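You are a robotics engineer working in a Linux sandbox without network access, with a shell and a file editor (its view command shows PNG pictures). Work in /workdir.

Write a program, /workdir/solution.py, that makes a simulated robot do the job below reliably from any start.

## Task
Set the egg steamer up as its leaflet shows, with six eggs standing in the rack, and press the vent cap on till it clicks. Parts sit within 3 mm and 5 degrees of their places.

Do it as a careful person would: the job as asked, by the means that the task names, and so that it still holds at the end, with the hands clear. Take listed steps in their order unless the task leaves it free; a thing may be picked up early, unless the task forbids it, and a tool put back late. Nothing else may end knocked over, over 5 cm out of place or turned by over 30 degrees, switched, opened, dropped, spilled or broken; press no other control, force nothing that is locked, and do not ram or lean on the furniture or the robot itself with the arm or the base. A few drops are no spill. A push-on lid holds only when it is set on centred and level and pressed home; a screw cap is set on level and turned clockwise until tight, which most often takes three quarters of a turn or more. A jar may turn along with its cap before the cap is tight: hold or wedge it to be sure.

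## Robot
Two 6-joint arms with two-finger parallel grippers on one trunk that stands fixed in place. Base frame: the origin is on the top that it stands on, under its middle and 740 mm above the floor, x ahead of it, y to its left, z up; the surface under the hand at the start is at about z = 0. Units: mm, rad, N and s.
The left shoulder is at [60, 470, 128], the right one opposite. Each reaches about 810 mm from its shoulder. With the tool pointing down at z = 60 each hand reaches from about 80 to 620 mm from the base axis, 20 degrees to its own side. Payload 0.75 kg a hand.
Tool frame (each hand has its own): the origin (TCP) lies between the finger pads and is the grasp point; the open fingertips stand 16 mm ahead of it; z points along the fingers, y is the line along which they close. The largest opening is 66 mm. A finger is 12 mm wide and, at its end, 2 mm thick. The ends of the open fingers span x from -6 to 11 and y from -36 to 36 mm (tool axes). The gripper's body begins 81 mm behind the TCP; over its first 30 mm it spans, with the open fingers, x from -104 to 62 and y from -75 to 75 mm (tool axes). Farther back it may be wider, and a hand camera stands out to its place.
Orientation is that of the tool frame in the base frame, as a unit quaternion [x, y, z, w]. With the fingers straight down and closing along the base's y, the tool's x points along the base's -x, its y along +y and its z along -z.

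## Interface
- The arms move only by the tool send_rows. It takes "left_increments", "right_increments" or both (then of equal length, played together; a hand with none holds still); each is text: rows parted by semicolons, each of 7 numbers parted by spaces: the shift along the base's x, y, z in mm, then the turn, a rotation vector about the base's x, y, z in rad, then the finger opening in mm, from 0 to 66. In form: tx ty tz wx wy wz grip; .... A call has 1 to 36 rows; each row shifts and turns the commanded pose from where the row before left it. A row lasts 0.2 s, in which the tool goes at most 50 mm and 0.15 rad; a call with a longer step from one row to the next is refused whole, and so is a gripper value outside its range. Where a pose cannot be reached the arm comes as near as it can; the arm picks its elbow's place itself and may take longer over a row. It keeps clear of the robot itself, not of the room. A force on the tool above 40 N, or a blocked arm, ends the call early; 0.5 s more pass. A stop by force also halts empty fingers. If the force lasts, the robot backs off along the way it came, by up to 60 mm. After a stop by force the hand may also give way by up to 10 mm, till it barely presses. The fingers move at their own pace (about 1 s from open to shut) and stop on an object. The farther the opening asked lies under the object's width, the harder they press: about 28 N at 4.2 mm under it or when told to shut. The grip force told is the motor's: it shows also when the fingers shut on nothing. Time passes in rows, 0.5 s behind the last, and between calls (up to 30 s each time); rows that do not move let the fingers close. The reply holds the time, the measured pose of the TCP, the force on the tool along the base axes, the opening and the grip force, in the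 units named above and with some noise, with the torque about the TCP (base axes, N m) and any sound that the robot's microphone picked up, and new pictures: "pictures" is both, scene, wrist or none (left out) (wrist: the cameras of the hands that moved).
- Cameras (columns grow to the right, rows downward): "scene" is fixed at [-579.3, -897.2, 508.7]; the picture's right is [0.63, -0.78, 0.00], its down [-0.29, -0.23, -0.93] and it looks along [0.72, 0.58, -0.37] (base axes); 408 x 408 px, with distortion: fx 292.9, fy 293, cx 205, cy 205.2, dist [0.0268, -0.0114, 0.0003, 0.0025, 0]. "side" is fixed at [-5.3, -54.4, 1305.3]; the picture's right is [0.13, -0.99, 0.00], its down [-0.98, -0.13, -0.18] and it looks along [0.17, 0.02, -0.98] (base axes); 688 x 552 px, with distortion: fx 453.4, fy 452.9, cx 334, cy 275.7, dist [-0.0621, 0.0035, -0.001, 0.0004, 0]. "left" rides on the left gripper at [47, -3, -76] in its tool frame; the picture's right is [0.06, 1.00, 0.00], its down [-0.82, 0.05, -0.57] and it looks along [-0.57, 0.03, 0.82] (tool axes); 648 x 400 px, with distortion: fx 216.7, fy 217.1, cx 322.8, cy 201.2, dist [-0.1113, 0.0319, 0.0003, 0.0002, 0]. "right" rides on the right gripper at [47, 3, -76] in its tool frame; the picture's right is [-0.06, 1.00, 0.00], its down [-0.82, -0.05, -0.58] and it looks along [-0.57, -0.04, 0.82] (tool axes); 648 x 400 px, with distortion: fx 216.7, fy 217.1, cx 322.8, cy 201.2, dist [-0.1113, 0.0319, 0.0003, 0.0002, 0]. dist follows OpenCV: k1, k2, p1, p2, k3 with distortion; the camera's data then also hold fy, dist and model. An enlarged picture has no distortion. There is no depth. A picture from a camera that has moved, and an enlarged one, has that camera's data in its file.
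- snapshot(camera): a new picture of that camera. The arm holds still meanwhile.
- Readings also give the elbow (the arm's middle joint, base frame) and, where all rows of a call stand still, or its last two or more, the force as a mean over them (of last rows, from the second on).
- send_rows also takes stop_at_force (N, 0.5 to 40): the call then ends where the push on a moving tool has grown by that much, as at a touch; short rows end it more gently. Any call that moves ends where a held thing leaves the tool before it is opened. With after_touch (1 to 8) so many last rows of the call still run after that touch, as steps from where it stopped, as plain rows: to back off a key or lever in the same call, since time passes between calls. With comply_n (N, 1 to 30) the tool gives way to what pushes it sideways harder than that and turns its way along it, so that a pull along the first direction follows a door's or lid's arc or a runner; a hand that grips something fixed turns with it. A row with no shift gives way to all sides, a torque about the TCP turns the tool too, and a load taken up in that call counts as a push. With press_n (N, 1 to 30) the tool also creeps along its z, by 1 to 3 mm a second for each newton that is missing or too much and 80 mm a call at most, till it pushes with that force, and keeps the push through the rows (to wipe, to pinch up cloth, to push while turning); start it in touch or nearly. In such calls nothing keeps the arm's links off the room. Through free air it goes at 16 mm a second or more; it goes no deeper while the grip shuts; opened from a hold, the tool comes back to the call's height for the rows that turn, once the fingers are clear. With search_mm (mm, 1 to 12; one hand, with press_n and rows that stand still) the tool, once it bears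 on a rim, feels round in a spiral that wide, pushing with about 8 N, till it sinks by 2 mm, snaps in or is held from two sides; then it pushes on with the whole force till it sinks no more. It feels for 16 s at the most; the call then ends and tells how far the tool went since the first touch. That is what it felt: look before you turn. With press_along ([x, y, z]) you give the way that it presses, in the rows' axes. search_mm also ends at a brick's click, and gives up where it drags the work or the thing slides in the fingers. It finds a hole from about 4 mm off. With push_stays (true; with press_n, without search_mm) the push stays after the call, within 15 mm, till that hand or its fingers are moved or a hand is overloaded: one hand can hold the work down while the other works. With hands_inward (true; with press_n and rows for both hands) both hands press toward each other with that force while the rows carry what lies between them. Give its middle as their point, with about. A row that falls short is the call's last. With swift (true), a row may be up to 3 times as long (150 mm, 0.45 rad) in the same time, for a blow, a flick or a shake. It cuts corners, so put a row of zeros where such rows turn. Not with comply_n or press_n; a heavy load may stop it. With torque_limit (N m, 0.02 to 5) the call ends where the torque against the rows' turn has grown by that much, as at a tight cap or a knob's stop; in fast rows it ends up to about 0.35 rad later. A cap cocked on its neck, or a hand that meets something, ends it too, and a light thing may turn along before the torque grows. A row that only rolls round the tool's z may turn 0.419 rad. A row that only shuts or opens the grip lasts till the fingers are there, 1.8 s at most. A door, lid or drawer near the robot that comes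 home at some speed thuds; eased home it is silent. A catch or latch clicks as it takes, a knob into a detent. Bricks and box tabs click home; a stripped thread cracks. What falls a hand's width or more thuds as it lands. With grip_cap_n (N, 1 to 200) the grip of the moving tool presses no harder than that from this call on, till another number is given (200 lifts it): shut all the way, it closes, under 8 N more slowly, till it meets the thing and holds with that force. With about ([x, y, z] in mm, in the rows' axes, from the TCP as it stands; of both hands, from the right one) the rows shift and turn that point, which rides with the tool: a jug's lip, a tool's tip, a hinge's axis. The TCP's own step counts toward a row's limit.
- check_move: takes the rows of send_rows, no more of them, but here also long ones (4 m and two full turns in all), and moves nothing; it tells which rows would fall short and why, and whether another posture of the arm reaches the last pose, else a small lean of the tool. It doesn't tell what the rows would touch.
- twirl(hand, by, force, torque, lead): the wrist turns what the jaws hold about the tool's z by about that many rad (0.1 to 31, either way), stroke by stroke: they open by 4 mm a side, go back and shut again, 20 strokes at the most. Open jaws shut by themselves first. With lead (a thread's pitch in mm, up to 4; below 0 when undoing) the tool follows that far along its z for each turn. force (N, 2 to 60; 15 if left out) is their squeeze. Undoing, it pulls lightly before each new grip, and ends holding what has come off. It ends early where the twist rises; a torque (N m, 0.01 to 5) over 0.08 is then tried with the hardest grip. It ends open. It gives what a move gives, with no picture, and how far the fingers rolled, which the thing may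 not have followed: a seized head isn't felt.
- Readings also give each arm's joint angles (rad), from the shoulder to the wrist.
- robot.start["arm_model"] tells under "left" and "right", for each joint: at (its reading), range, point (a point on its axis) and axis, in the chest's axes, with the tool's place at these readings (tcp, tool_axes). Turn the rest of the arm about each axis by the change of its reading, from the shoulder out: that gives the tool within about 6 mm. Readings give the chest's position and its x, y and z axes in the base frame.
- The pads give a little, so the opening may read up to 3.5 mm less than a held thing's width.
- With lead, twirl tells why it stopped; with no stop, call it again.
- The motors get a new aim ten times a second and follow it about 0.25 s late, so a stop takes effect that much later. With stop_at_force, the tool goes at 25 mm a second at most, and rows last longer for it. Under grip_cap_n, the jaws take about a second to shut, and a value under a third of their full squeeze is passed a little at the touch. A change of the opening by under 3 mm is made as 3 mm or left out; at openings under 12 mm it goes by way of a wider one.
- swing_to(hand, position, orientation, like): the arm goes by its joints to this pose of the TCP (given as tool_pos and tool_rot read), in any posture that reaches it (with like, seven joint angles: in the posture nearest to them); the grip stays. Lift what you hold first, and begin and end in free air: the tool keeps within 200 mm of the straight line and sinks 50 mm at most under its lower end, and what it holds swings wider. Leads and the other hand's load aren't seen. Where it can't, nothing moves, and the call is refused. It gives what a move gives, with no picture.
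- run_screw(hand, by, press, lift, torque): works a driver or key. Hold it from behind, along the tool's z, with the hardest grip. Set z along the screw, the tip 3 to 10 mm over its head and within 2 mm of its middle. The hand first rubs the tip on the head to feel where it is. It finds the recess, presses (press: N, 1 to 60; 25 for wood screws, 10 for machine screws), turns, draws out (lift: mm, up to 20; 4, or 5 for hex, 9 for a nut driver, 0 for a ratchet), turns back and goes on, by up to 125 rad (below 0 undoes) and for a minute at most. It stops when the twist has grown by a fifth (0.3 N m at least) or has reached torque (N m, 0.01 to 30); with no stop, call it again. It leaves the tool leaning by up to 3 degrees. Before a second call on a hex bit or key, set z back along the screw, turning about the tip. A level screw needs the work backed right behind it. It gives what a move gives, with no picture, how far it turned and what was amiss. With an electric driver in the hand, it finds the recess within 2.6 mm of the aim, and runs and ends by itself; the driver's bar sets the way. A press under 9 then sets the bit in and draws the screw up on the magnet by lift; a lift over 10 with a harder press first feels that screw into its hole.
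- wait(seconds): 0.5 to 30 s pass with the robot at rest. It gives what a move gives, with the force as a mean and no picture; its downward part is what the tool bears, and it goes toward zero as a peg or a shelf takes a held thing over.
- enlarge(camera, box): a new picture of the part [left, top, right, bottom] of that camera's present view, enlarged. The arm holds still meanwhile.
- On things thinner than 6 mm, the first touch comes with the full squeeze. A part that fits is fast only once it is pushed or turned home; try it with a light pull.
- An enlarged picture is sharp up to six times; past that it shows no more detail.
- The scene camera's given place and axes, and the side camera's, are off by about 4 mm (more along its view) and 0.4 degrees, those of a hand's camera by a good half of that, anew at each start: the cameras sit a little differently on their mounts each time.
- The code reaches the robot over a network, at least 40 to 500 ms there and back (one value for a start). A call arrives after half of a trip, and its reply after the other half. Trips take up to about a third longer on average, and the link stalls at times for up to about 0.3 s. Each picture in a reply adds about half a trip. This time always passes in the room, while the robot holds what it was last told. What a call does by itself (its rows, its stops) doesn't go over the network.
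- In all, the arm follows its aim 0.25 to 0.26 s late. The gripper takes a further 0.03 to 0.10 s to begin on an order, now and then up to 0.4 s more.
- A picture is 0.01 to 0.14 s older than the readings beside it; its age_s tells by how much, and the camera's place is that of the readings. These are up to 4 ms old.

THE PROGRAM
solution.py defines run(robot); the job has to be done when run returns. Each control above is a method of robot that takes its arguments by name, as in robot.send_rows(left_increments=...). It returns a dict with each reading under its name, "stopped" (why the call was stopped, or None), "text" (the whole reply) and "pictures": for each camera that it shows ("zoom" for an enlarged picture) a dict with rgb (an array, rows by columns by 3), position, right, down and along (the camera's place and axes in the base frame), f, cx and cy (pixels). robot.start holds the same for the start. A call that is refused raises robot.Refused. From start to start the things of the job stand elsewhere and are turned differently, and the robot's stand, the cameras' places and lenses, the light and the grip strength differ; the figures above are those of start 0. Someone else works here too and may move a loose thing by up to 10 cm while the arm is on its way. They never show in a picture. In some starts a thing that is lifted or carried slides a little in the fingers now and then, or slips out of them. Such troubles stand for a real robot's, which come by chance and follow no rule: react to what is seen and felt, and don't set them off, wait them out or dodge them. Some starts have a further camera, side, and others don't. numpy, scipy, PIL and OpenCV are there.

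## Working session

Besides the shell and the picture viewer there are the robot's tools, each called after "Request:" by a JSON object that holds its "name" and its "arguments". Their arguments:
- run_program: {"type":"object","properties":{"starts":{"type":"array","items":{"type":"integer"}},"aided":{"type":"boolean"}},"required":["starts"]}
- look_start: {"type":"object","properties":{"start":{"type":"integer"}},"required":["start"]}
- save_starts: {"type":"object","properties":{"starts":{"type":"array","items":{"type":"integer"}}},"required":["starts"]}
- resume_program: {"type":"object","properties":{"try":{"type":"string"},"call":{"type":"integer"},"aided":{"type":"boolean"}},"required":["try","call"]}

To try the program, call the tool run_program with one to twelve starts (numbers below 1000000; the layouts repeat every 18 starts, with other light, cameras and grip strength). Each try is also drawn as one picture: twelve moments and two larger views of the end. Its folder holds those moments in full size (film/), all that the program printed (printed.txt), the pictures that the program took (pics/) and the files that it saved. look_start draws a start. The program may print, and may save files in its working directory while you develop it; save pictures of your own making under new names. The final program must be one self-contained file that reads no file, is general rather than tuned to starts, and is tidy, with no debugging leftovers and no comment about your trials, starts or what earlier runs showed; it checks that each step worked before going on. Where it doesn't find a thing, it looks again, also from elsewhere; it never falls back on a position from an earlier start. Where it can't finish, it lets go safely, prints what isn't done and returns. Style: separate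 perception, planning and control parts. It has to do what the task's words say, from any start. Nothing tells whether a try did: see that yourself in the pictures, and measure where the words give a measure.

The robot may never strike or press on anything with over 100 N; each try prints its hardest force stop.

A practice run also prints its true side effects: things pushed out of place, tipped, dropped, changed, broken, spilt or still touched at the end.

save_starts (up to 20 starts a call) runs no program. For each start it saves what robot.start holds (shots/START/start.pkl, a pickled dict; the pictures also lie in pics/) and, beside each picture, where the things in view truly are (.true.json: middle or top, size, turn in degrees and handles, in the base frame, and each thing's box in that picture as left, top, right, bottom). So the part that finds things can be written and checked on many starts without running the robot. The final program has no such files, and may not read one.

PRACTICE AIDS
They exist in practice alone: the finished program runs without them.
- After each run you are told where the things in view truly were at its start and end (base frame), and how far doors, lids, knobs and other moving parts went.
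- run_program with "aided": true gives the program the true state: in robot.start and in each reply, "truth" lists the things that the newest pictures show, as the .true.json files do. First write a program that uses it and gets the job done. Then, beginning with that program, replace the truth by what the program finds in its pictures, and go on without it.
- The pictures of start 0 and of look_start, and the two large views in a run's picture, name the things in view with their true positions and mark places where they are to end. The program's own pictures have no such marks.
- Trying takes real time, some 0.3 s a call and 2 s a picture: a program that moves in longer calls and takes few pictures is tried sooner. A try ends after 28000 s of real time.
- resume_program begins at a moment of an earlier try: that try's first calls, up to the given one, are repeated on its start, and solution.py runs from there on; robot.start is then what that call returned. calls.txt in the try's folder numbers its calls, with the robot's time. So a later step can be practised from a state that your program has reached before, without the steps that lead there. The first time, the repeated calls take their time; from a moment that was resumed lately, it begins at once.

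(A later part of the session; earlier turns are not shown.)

```bash
cd /workdir && wc -l src/* && cat src/60_job.py
```

```text
  113 src/00_geometry.py
  295 src/10_models.py
  199 src/20_fitting.py
  129 src/22_finding.py
  308 src/25_world.py
  205 src/30_eyes.py
  338 src/40_planning.py
  130 src/50_control.py
  367 src/60_job.py
 2084 total
# =============================================================================
# The job
# =============================================================================

class GiveUp(Exception):
    """The job cannot be finished."""


@dataclass(frozen=True)
class Step:
    """One part to be set on another, at a spot in that one's frame."""
    kind: Kind
    support: Kind
    spot: tuple
    tolerance: tuple = (1.9, 2.2)   # sideways and up: a part farther off is set again


STEPS = (
    Step(DISH, BASE, (0, 0, 21.3), (3.0, 4.5)),
    Step(RACK, BASE, (0, 0, 43.0), (0.9, 2.2)),     # the collar has to fit round it
    *(Step(EGG, RACK, (*hole, 15.6), (2.4, 2.8)) for hole in RACK_HOLES),
    Step(COLLAR, BASE, (0, 0, 43.0), (1.9, 1.8)),
    Step(TIER, COLLAR, (0, 0, 53.3)),
    *(Step(CUP, TIER, (*hole, 3.8), (2.2, 2.4)) for hole in TIER_HOLES),
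    Step(LID, TIER, (0, 0, 11.0)),
    Step(CAP, LID, (0, 0, 53.6)),
)


class Arms:
    """Lets one hand at a time, `hand`, work over the table while the other is parked."""

    def __init__(self, robot, world, planner):
        self.world, self.planner = world, planner
        self.hands = {name: Hand(robot, world, name) for name in world.arms}
        self.out = list(self.hands.values())
        self.hand = self.out[0]

    def travel(self, goal):
        self.hand.follow(self.planner.route(self.hand.name, goal), 30 if self.world.held() else 44)

    def view(self, point, height, yaw=0.0, tilt=0.0):
        self.travel(self.planner.viewpoint(self.hand.name, point, height, yaw, tilt))

    def withdraw(self):
        """Rise from among the parts with empty fingers, and let them open on the next move."""
        tool = self.hand.arm.tool()
        self.hand.straight(self.planner.raised(self.hand.name, tool, 45), 12)
        self.hand.opening = 66.0

    def park(self, but=None):
        for hand in [hand for hand in self.out if hand.name != but]:
            self.hand = hand
            self.travel(self.planner.parking(hand.name))
            self.out.remove(hand)

    def use(self, name):
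        self.park(but=name)
        self.hand = self.hands[name]
        self.out = [self.hand]
        return self.hand


class Search:
    """Looks round for parts, from the likeliest place to everywhere."""

    SCORES = (0.55, 0.45)       # what counts as found, in the first round and in the last

    def __init__(self, world, eyes, planner, arms):
        self.world, self.eyes, self.planner, self.arms = world, eyes, planner, arms
        self.lead = None        # where something was last seen
        self.calibrated = set()

    def _view(self, hand, point, height, yaw=0.0, tilt=0.0):
        self.arms.use(hand)
        self.arms.view(point, height, yaw, tilt)
        picture = self.eyes.snapshot(hand)
        self.eyes.take_bearings(picture)
        return picture

    def _pictures(self, height):
        """One set of pictures after the other, which in the end cover the table."""
        lead, self.lead = self.lead, None
        if lead is not None:
            yield [self._view(self.arms.hand.name, lead * (1, 1, 0), 300 + height)]
        self.arms.park()
        yield self.eyes.overview()
        for hand, point in self.planner.scan_points(np.zeros(3) if lead is None else lead):
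            yield [self._view(hand, point, 370)]

    def calibrate(self, hand):
        """Learn an arm's errors, once, by looking at the large parts from several postures."""
        if hand in self.calibrated:
            return
        side = np.sign(self.world.arms[hand].linkage.shoulder[1])
        large = [thing.pose()[:3, 3] for thing in self.world.things if not thing.kind.round]
        middle = np.mean(large, 0) * (1, 1, 0) + (0, 130 * side, 0)
        for height, yaw, tilt in ((340, 0.0, 0.35), (300, 1.1 * side, 0.1), (290, -0.9 * side, 0.2)):
            self._view(hand, middle, height, yaw, tilt)
        self.calibrated.add(hand)

    def survey(self):
        """Look until every part has been seen or the whole table has been looked at."""
        for pictures in self._pictures(0):
            self.eyes.discover(pictures, self.SCORES[0])
            if all(len(self.world.all_of(kind)) == kind.count for kind in PARTS):
                return

    def loose(self, kind, height=0.0):
        """The loose parts of a kind; missing ones are looked for on the table and at `height`."""
        wanted = kind.count if self.lead is not None else len(self.world.seated(kind)) + 1
        for score in self.SCORES:
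            pictures = self._pictures(height)
            while len(self.world.all_of(kind)) < wanted and (batch := next(pictures, None)) is not None:
                self.eyes.discover(batch, score, {0.0, height})
        if not self.world.loose(kind):
            raise GiveUp("no %s was found" % kind.name)
        return self.world.loose(kind)

    def steamer(self):
        """Find the steamer again after it has been moved."""
        base = self.world.all_of(BASE)[0]
        self.world.loosen(base, spread(8, 0, 0, 0.05))
        for score in self.SCORES:
            self.lead = base.pose()[:3, 3]
            if any(self.eyes.rediscover_steamer(pictures, score) for pictures in self._pictures(100)):
                return
        raise GiveUp("the steamer was not found again")

    def lose(self, thing):
        self.lead = thing.pose()[:3, 3]
        self.world.forget(thing)


class Job:
    """Works through the leaflet's steps, checking each and trying again where it failed."""

    MOST_TRIES = 9
    CAP_FORCE = 30.0

    def __init__(self, robot):
        self.world = World(robot.start)
        self.eyes = Eyes(robot, self.world)
        self.planner = Planner(self.world, self.eyes.clutter)
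        self.arms = Arms(robot, self.world, self.planner)
        self.search = Search(self.world, self.eyes, self.planner, self.arms)
        self.tries, self.placings = Counter(), Counter()
        self.surveyed = self.steamer_lost = self.clicked = False

    # ---- the state of the work

    def seat_of(self, step):
        spot = np.array(step.spot, float)
        if step.kind is COLLAR:     # midway in the groove between the base's wall and the rack
            spot[:2] = self.world.all_of(RACK)[0].local[:2, 3] / 2
        return Seat(self.world.all_of(step.support)[0], pose(origin=spot))

    def open_steps(self):
        return [step for step in STEPS if not any(
            distance(thing.local, pose(origin=step.spot)) < 15 for thing in self.world.seated(step.kind))]

    def sits_well(self, thing, allowance=0.0):
        """Whether a part is in one of its places; more is allowed the oftener it has been set."""
        if thing.kind is CAP:
            return self.clicked
        return any((self.seat_of(step).misfit(thing) - 0.3 * max(0, self.placings[step] - 1)
                    < np.add(step.tolerance, allowance)).all()
                   for step in STEPS if step.kind is thing.kind)

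    def unseat(self, thing):
        self.world.restart(thing, thing.pose(), spread(1.5, 1, 0.01, 0.015))

    # ---- looking

    def sight_steamer(self, picture):
        if not self.eyes.follow_steamer(picture):
            self.steamer_lost = True
            raise Mishap("the steamer is not where it was")

    def sight_load(self, thing, support=None):
        """Check that a part is still held, and measure it together with what it is to go on."""
        hand, grip = self.arms.hand, GRIPS[thing.kind]
        if not grip.fits(hand.arm.opening):
            raise Mishap("the %s is no longer held" % thing.kind.name)
        picture = self.eyes.look(hand.name, [thing, support or thing])
        self.world.loosen(thing, grip.doubt(thing.local, 0.4, 0.2 * grip.play))
        self.eyes.update(picture, thing, grip.doubt(thing.local, 4, 0.15))
        if support:
            self.sight_steamer(picture)

    def inspect(self, step):
        """Look at the parts of the kind just set. Those that sit badly count as loose again."""
        support, astray = self.seat_of(step).support, spread(6, 5, 0.08, 0.06)
        middle = support.pose()[:3, 3] + (step.spot[2] + step.kind.top) * UP
        unseen = self.world.seated(step.kind)
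        for yaw in (0.0, 1.2):
            self.arms.view(middle, middle[2] + 165, yaw)
            picture = self.eyes.look(self.arms.hand.name, unseen + self.world.all_of(BASE))
            self.sight_steamer(picture)
            if step.kind in (CUP, CAP):
                self.eyes.update(picture, support, astray)
            unseen = [thing for thing in unseen if not self.eyes.update(picture, thing, astray)]
            if not unseen:
                break
        for thing in self.world.seated(step.kind):
            if thing in unseen and not self.clicked:
                self.search.lose(thing)
            elif not self.sits_well(thing):
                self.unseat(thing)
        if step.kind in (CUP, CAP) and not self.sits_well(support, allowance=1.0):
            self.unseat(support)
        if step in self.open_steps():
            raise Mishap("the %s is not in its place" % step.kind.name)

    # ---- picking and placing

    def sight_loose(self, thing, first):
        """Look closely at a part that is about to be picked."""
        expected = thing.pose()
        picture = self.eyes.look(self.arms.hand.name, [thing])
        if first and thing.kind is EGG:
            self.eyes.check_stance(picture, thing)
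        if not self.eyes.confirm(picture, thing, first):
            self.search.lose(thing)
            raise Mishap("the %s is not where it was seen" % thing.kind.name)
        if expected[:3, 2] @ thing.pose()[:3, 2] < 0.98:
            raise Mishap("the %s does not stand as was thought" % thing.kind.name)

    def pick(self, thing, plan):
        hand, grip = self.arms.hand, GRIPS[thing.kind]
        afar = thing.pose() @ plan.grasp @ pose(origin=-90 * UP)
        self.arms.travel(self.planner.raised(hand.name, afar, 0))
        self.sight_loose(thing, first=True)
        hand.set_fingers(grip.approach)
        tool = thing.pose() @ plan.grasp
        height = thing.points()[:, 2].max() + 6 - apply(tool, FINGERTIP)[2]
        hand.straight(self.planner.raised(hand.name, tool, height), 20)
        self.sight_loose(thing, first=False)
        self.planner.bad_grasps.append(tool)
        hand.settle(thing.pose() @ plan.grasp, 1.2, 1.5, tries=3)
        hand.set_fingers(0, grip.force)
        if not grip.fits(hand.arm.opening):
            hand.set_fingers(grip.approach)
            raise Mishap("the fingers did not close on the %s as they should" % thing.kind.name)
        self.planner.bad_grasps.pop()
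        local = inverse(hand.arm.tool()) @ thing.pose()
        self.world.restart(thing, local, grip.doubt(local, 1.5, grip.play), holder=hand.arm)
        hand.straight(shifted(hand.arm.tool(), 35 * UP), 10)
        self.sight_load(thing)

    def lower(self, thing, seats):
        """Bring the held part down to one of the seats, and return that seat."""
        hand = self.arms.hand
        chosen = self.planner.setting_down(hand.name, thing, seats)
        if not chosen:
            raise Mishap("the %s cannot be set down as it is held" % thing.kind.name)
        seat, drop = chosen

        def goal(height):
            return shifted(seat.pose() @ inverse(thing.local), (drop + height) * UP)

        self.arms.travel(self.planner.raised(hand.name, goal(68), 0))
        self.sight_load(thing, seat.support)
        for _ in range(4):
            hand.straight(goal(16))
            self.sight_load(thing, seat.support)
            hand.settle(goal(0), 0.5, 1.3, tries=2 if drop < 0 else 4, pace=8, point=thing.local[:3, 3])
            self.world.jostle()
            self.sight_load(thing, seat.support)
            if drop < 0 and seat.misfit(thing)[1] > 1.6:    # it rests on an edge
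                hand.circle(goal(0), 1.8)
                self.sight_load(thing, seat.support)
            if not seat.support or (seat.misfit(thing, max(0, drop)) < (1.0, 2.5)).all():
                break
        return seat

    def release(self, thing, seat):
        self.arms.hand.set_fingers(GRIPS[thing.kind].release)
        doubt = spread(1.5, 1, min(0.03, 1 / thing.kind.half_size[1]), 0.015)
        self.world.restart(thing, seat.local, doubt, support=seat.support)
        self.arms.withdraw()

    def put_aside(self, thing):
        """Free the hand after a mishap: put the part on the table, if it is still held."""
        hand = self.arms.hand
        if GRIPS[thing.kind].fits(hand.arm.opening):
            spots = self.planner.free_spots(thing, {hand.name})
            if self.planner.setting_down(hand.name, thing, spots):
                self.release(thing, self.lower(thing, spots))
                return
            self.arms.travel(self.planner.laying_down(hand.name, thing, spots))
        self.search.lose(thing)
        hand.set_fingers(GRIPS[thing.kind].release)
        self.arms.withdraw()

    # ---- the steps

    def advance(self, step):
        """Bring a part to its place, or to where the other hand can take it there."""
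        seat = self.seat_of(step)
        things = self.search.loose(step.kind, seat.pose()[2, 3] + step.kind.bottom)
        nearest = min(things, key=lambda thing: distance(thing.pose(), seat.pose()))
        if distance(nearest.pose(), seat.pose()) < 2 * step.kind.radius + 10:
            things = [nearest]      # it is in the way of any other
        thing, plan = self.planner.next_move(things, seat, self.arms.hand.name)
        if not plan:
            self.search.lose(things[0])
            raise Mishap("no way was found to take the " + step.kind.name)
        self.search.calibrate(plan.hand)
        hand = self.arms.use(plan.hand)
        self.pick(thing, plan)
        seat = self.lower(thing, [plan.seat])
        if seat.support and step.kind is CAP:
            self.clicked = hand.press(self.CAP_FORCE)
        self.release(thing, seat)
        if seat.support:
            self.placings[step] += 1
            self.inspect(step)

    def attempt(self, step):
        """Do whatever is needed next on the way to a step."""
        if not self.surveyed:
            self.search.survey()
            self.search.loose(BASE)
            self.surveyed = True
        if self.world.held():
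            self.put_aside(self.world.held())
        if self.steamer_lost:
            self.search.steamer()
            self.steamer_lost = False
        self.advance(step)

    def work(self):
        for hand in self.world.arms:
            self.world.sight_fingers(self.eyes.lenses[hand])
        while self.open_steps():
            step = self.open_steps()[0]
            self.tries[step] += 1
            if self.tries[step] > self.MOST_TRIES:
                raise GiveUp("the %s could not be set in its place" % step.kind.name)
            try:
                self.attempt(step)
            except Mishap as mishap:
                print("Trying again, as %s." % mishap)
                if not self.world.held():
                    with contextlib.suppress(Mishap):
                        self.arms.withdraw()

    def leave(self):
        """Put down whatever is held and take the hands away."""
        for _ in range(3):
            with contextlib.suppress(Mishap):
                if self.world.held():
                    self.put_aside(self.world.held())
                self.arms.park()
                return


def run(robot):
    job = Job(robot)
    try:
        job.work()
        print("The steamer is set up and its vent cap has clicked.")
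    except GiveUp as reason:
        missing = [step.kind.name for step in job.open_steps()]
        print("Stopped, as %s. Not done: %s." % (reason, ", ".join(missing)))
    job.leave()
```

```bash
cd /workdir && cat src/40_planning.py
```

```text
# =============================================================================
# Planning
# =============================================================================

DOWN = turn_y(np.pi)
ALL_ROUND = tuple(np.arange(24) * np.pi / 12)
HALVES = (0.0, np.pi)
QUARTERS = (np.pi / 2, -np.pi / 2)


@dataclass
class Grip:
    """How one kind of part is held."""
    holds: list         # (frame between the pads, which close along its y; cost of that hold)
    depth: float        # how far the fingertips reach past that frame
    width: float        # the opening that is read while the part is held
    approach: float     # opening on the way down to the part
    release: float      # opening when letting go
    force: float = 200
    pitches: tuple = (0, 0.15, 0.3, 0.45, 0.6)
    drop: float = 1.0   # height above its seat at which the part is let go
    play: float = 0.04  # by how much the part may turn as the fingers take it

    def fits(self, opening):
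        return opening > 0.35 * self.width and abs(opening - self.width) < 3 + 0.08 * self.width

    def doubt(self, local, shift, spin):
        """Covariance of a held part's pose `local` if it may shift and turn between the pads."""
        pivot = lever(FINGERTIP - self.depth * UP, local[:3, 3])
        return pivot @ spread(shift, shift, spin, spin) @ pivot.T


def wall_holds(offset, z, slant):
    """Holds on the walls, best in the middle of a long one."""
    holds = []
    for quarter, (along, cost) in itertools.product(range(4), ((0, 0), (-12, 6), (12, 6))):
        short = quarter % 2
        wall_frame = pose(turn_z(quarter * np.pi / 2)) @ pose(
            turn((-slant, 0, 0)), (along, STACK_CORE[1 - short] + offset, z))
        holds += [(wall_frame @ pose(turn_z(yaw)), cost + 8 * short) for yaw in HALVES]
    return holds


def centre_holds(z, yaws):
    return [(pose(turn_z(yaw), z * UP), 0) for yaw in yaws]


GRIPS = {
    DISH: Grip(wall_holds(18.5, 15, 0.24), 4, 1.6, 14, 13, drop=16.5),
    RACK: Grip(centre_holds(22, HALVES), 8, 5, 36, 24),
    EGG: Grip(centre_holds(0, ALL_ROUND), 8, 41.5, 60, 51, 12, (0, 0.2, 0.4, 0.6, 0.8), play=0.01),
    COLLAR: Grip(wall_holds(31.5, 45, 0.0), 8, 2.7, 28, 16, drop=-0.5),
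    TIER: Grip(centre_holds(24, QUARTERS), 8, 5, 36, 24),
    CUP: Grip(centre_holds(19, ALL_ROUND), 6, 50, 66, 64, 4),
    LID: Grip(centre_holds(46, ALL_ROUND), 5, 32.4, 54, 48),
    CAP: Grip(centre_holds(9, ALL_ROUND), 5, 29, 52, 44, drop=7.0),
}


def grasps(kind):
    """Every tool pose, in the part's frame, from which the part can be held, with its cost."""
    grip = GRIPS[kind]
    tool = pose(origin=grip.depth * UP - FINGERTIP)
    pitches = sorted({sign * pitch for pitch in grip.pitches for sign in (-1, 1)})
    for (hold, cost), pitch in itertools.product(grip.holds, pitches):
        yield hold @ pose(turn_y(pitch) @ DOWN) @ tool, cost


@dataclass
class Seat:
    """A place for a part: `local` on the thing `support`, or on the table without one."""
    support: Thing
    local: np.ndarray

    def turned(self, yaw):
        return Seat(self.support, self.local @ pose(turn_z(yaw)))

    def pose(self):
        return self.support.pose() @ self.local if self.support else self.local

    def misfit(self, thing, height=0.0):
        """How far a thing is from `height` above this seat: sideways, and up or down."""
        kind, local = thing.kind, inverse(shifted(self.pose(), height * UP)) @ thing.pose()
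        skew = 0 if kind.round else abs(wrapped(heading(local), np.pi))
        rises = apply(local, kind.skin)[:, 2] - kind.skin[:, 2]
        return np.array([np.hypot(*local[:2, 3]) + 0.5 * skew * kind.half_size[0], np.abs(rises).max()])

    def drop(self, kind):
        return GRIPS[kind].drop if self.support else 0.5


@dataclass
class Plan:
    hand: str
    grasp: np.ndarray       # the tool's pose in the part's frame
    seat: Seat
    cost: float


class Planner:
    """Chooses grasps and paths from the present estimate of the world."""

    CRUISE = 110.0          # loose things on the table are lower than this
    PICK_RISE, PLACE_RISE = 40.0, 70.0      # straight way needed above a grasp and a seat
    RELAY_COST = 16.0       # of putting a part down for the other hand to take
    MAST = Kind("mast", [Solid([(-9, 0), (52, 0), (52, 45), (32, 60), (32, 400), (-9, 400)])])
    ARM_FOOT = Kind("arm foot", [Solid([(-9, 0), (112, 0), (112, 14), (72, 14), (72, 170),
                                        (-9, 170)])])
    LEAFLET_FOOT, LEAFLET_SLOPE = 535.0, 0.6    # leaflets lean at the back of the table

    def __init__(self, world, clutter):
        self.world, self.clutter = world, clutter
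        self.fixtures = [(self.MAST, pose())] + [
            (self.ARM_FOOT, pose(origin=arm.linkage.shoulder * (1, 1, 0)))
            for arm in world.arms.values()]
        self.bad_grasps = []    # tool poses at which picking has failed

    # ---- costs

    def bodies(self, but=None):
        return self.fixtures + [(thing.kind, thing.pose()) for thing in self.world.things
                                if thing is not but and not thing.holder]

    @staticmethod
    def clearance(points, bodies):
        """Least distance of points from the bodies, up to 20 mm."""
        least = 20.0
        for kind, frame in bodies:
            local = apply(inverse(frame), points)
            near = ((np.hypot(local[:, 0], local[:, 1]) < kind.radius + least)
                    & (local[:, 2] < kind.top + least))
            if near.any():
                least = min(least, kind.clearance(local[near]).min())
        return least

    def posture_cost(self, hand, tool, rise):
        """Cost of working at a tool pose; infinite if it or the way above is out of reach."""
        arm = self.world.arms[hand]
        tilt = np.pi - lean(tool)
        if tilt > 0.9:
            return np.inf
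        q = arm.solve(tool)
        if arm.linkage.margin(q) < 0.06:
            return np.inf
        if arm.linkage.margin(arm.solve(shifted(tool, rise * UP))) < 0.03:
            return np.inf
        return (8 * tilt + 10 * tilt ** 2 + 0.05 * q[5] ** 2 + 0.5 * q[3] ** 2
                + 6 * max(0, 0.6 - arm.linkage.margin(q)) ** 2)

    def crowding_cost(self, tool, opening, bodies):
        """Cost of what lies round the hand at a pose; infinite if it would touch."""
        points = apply(tool, hand_skin(opening))
        gap = self.clearance(np.vstack([points, points + 12 * UP, points + 30 * UP]), bodies)
        if gap < 0.5 or points[:, 2].min() < 1:
            return np.inf
        leaflet = (points[:, 0] - self.LEAFLET_FOOT - self.LEAFLET_SLOPE * points[:, 2]).max()
        clutter = self.clutter.around(points) * np.clip((self.CRUISE - points[:, 2]) / 50, 0, 1)
        return (20 / (gap + 2) + 0.05 * max(0, leaflet + 15)
                + 2 * clutter.max() + 8 * clutter.mean())

    def repeat_cost(self, tool):
        return sum(6 * (np.abs(twist_between(tool, bad) / np.repeat([25, 0.5], 3)).max() < 1)
                   for bad in self.bad_grasps)

    # ---- grasps and seats

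    def next_move(self, things, seat, working):
        """(thing, plan) for the part that is easiest to bring to a seat, or toward it."""
        moves = []
        for thing in sorted(things, key=lambda thing: distance(thing.pose(), seat.pose()))[:3]:
            plan = self.transfer(thing, [seat], {hand: 3 * (hand != working)
                                                 for hand in self.world.arms})
            if not plan or plan.cost > self.RELAY_COST + 6:
                plan = min(filter(None, (plan, self.relay(thing, seat))), default=None,
                           key=lambda plan: plan.cost)
            if plan:
                moves.append((thing, plan))
            if plan and plan.cost < 8:
                break
        return min(moves, default=(None, None), key=lambda move: move[1].cost)

    def relay(self, thing, seat):
        """A plan to put a thing down where the hand that is nearest to its seat can take it."""
        arms = self.world.arms
        taker, giver = sorted(arms, key=lambda hand: np.linalg.norm(
            arms[hand].linkage.shoulder - seat.pose()[:3, 3]))
        if self.reach_cost(taker, thing.pose()[:3, 3]) < 3:
            giver = taker
        spots = self.free_spots(thing, {giver, taker})
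        return self.transfer(thing, spots, {giver: self.RELAY_COST})

    def reach_cost(self, hand, point):
        """Cost of taking something at a point, with the fingers leaning as far as is needed."""
        x, y = point[:2] - self.world.arms[hand].linkage.shoulder[:2]
        outward = turn_z(np.arctan2(y, x))
        return min(self.posture_cost(hand, pose(outward @ turn_y(-tilt) @ DOWN, point), self.PLACE_RISE)
                   for tilt in (0, 0.3, 0.6))

    def free_spots(self, thing, hands):
        """The best few seats on the bare table that all the given hands can reach."""
        kind, bodies, spots = thing.kind, self.bodies(thing), []
        for x, y in itertools.product(np.arange(100, 480, 25), np.arange(-700, 701, 25)):
            cost = sum(self.reach_cost(hand, np.array([x, y, 35.0])) for hand in hands)
            for yaw in (0.0, np.pi / 2)[:2 - kind.round] if np.isfinite(cost) else ():
                frame = pose(turn_z(yaw), (x, y, -kind.bottom))
                area = apply(frame, np.vstack([kind.skin * (share, share, 1) for share in (0.5, 1)]))
                rim_points = area + 22 * unit((area - frame[:3, 3]) * (1, 1, 0))
                if self.clearance(area, bodies) > 12:
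                    spots.append((cost + 30 * self.clutter.around(np.vstack([area, rim_points])).max()
                                  - 0.2 * self.clearance(rim_points, bodies)
                                  + 0.005 * distance(frame, thing.pose()), frame))
        return [Seat(None, frame) for _, frame in sorted(spots, key=lambda spot: spot[0])[:3]]

    def transfer(self, thing, seats, hands):
        """The cheapest way to put a thing on one of the seats; `hands` gives each hand's cost."""
        kind, frame, bodies = thing.kind, thing.pose(), self.bodies(thing)
        picks = []
        for hand, (grasp, cost) in itertools.product(hands, grasps(kind)):
            tool = frame @ grasp
            if abs(tool[2, 1]) < 0.3:
                cost += hands[hand] + self.posture_cost(hand, tool, self.PICK_RISE)
                picks.append((cost + self.repeat_cost(tool) + 20 * tool[2, 1] ** 2, hand, grasp))
        best, known = None, {}
        for cost, hand, grasp in sorted(picks, key=lambda pick: pick[0]):
            if not cost < (best.cost if best else np.inf):
                break
            cost += self.crowding_cost(frame @ grasp, GRIPS[kind].approach, bodies)
            plan = np.isfinite(cost) and self.placing(kind, hand, grasp, seats, bodies, known)
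            if plan and (best is None or cost + plan.cost < best.cost):
                best = Plan(hand, grasp, plan.seat, cost + plan.cost)
        return best

    def placing(self, kind, hand, grasp, seats, bodies, known, extra=0.0):
        """The cheapest seat for a part held with this grasp; `known` keeps costs found before."""
        best = None
        for seat, yaw in itertools.product(seats, ALL_ROUND if kind.round else HALVES):
            seat = seat.turned(yaw)
            tool = shifted(seat.pose() @ grasp, (seat.drop(kind) + extra) * UP)
            key = (hand, *np.round(tool[:3].ravel(), 2))
            if key not in known:
                known[key] = self.posture_cost(hand, tool, self.PLACE_RISE)
                if np.isfinite(known[key]):
                    known[key] += self.crowding_cost(tool, GRIPS[kind].release, bodies)
            if known[key] < (best.cost if best else np.inf):
                best = Plan(hand, grasp, seat, known[key])
        return best

    def setting_down(self, hand, thing, seats):
        """(seat, height above it at which to let go) for a thing as it is now held, or None."""
        for extra in (0.0, 2.0, 4.0):
            plan = self.placing(thing.kind, hand, inverse(thing.local), seats, self.bodies(), {}, extra)
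            if plan:
                return plan.seat, plan.seat.drop(thing.kind) + extra
        return None

    def laying_down(self, hand, thing, seats):
        """A tool pose that lays a thing which hangs askew on the table, at the first seat if any."""
        arm = self.world.arms[hand]
        place = (seats[0].pose() if seats else thing.pose())[:3, 3]
        x, y = place[:2] - arm.linkage.shoulder[:2]
        tool = pose(turn_z(np.arctan2(y, x)) @ DOWN)
        points = apply(tool, np.vstack([apply(thing.local, thing.kind.skin), hand_skin(arm.opening)]))
        middle = (tool @ thing.local)[:3, 3]
        return shifted(tool, np.r_[place[:2] - middle[:2], 2 - points[:, 2].min()])

    # ---- paths

    def raised(self, hand, tool, rise):
        """The pose above a tool pose, drawn in toward the shoulder if it is out of reach."""
        arm = self.world.arms[hand]
        inward = unit((arm.linkage.shoulder - tool[:3, 3]) * (1, 1, 0))
        for drawn in range(0, 250, 5):
            above = shifted(tool, rise * UP + drawn * inward)
            if arm.solve(above)[2] > 0.22:
                break
        return above

    def kept_out(self, hand, tool, radius):
        """The pose pushed out to at least `radius` from the arm's own foot."""
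        outward = (tool[:3, 3] - self.world.arms[hand].linkage.shoulder) * (1, 1, 0)
        return shifted(tool, unit(outward) * max(0, radius - np.linalg.norm(outward)))

    def route(self, hand, goal):
        """Tool poses that lead to a goal over everything in the way."""
        arm, held = self.world.arms[hand], self.world.held()
        skin = hand_skin(66)
        if held and held.holder is arm:
            skin = np.vstack([skin, apply(held.local, held.kind.skin)])
        start, bodies = arm.tool(), self.bodies()
        lows = [apply(end, skin)[:, 2].min() for end in (start, goal)]
        way = twist_between(start, goal)
        short = np.hypot(*way[:2]) + 120 * np.linalg.norm(way[3:]) < 45
        lowest = min(lows) if short else np.clip(0 if held else max(lows), self.CRUISE, 190)
        best = None
        for height, radius in itertools.product(np.arange(lowest, max(lowest + 1, 260), 15), (0, 320)):
            ends = [self.raised(hand, end, height - low) if height > low + 1 else end
                    for end, low in zip((start, goal), lows)]
            turns = [self.kept_out(hand, end, radius) for end in ends]
            between = np.linspace(arm.solve(turns[0]), arm.solve(turns[1]), 3 if short else 20)
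            gap = self.clearance(np.vstack([apply(arm.tool(q), skin) for q in between]), bodies)
            if best is None or gap > best[0] + 2:
                best = gap, [ends[0], *turns, ends[1]]
            if gap > (4 if short else 17):
                break
        over = best[1]
        rise, sink = (min(above[2, 3] - end[2, 3], self.PICK_RISE)
                      for above, end in ((over[0], start), (over[-1], goal)))
        return [self.raised(hand, start, rise), *over, self.raised(hand, goal, sink), goal]

    def viewpoint(self, hand, point, height, yaw=0.0, tilt=0.0):
        """A tool pose from which the hand's camera has a point in clear view."""
        shoulder = self.world.arms[hand].linkage.shoulder
        x, y = point[:2] - shoulder[:2]
        rotation = turn_z(np.arctan2(y, x) + yaw) @ turn_y(-tilt) @ DOWN
        sight = rotation @ (-0.22, 0, 1)
        eye = point - sight * (height - point[2]) / -sight[2]
        tool = pose(rotation, eye - rotation @ self.world.arms[hand].camera_seat[:3, 3])
        return self.raised(hand, self.kept_out(hand, tool, 190), 0)

    def scan_points(self, near):
        """(hand, point) pairs from which the hands' cameras cover the table, nearest first."""
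        shoulders = {hand: arm.linkage.shoulder for hand, arm in self.world.arms.items()}
        rings = ((420, (-1.15, -0.45, 0.3)), (200, (-1.2, 0.0, 1.2)), (590, (-0.75, 0.05)))
        points = []
        for hand in sorted(shoulders, key=lambda hand: np.linalg.norm(shoulders[hand] - near)):
            side = np.sign(shoulders[hand][1])
            own = [shoulders[hand] * (1, 1, 0) + turn_z(side * angle) @ (radius, 0, 0)
                   for radius, angles in rings for angle in angles]
            points += [(hand, point) for point in sorted(own, key=lambda p: np.linalg.norm(p - near))]
        return points

    def parking(self, hand):
        """A pose out to the side, from which the arm hides little of the table."""
        shoulder = self.world.arms[hand].linkage.shoulder
        out = turn_z(np.sign(shoulder[1]) * 1.6)
        return pose(out @ DOWN, shoulder * (1, 1, 0) + out @ (320, 0, 230))
```

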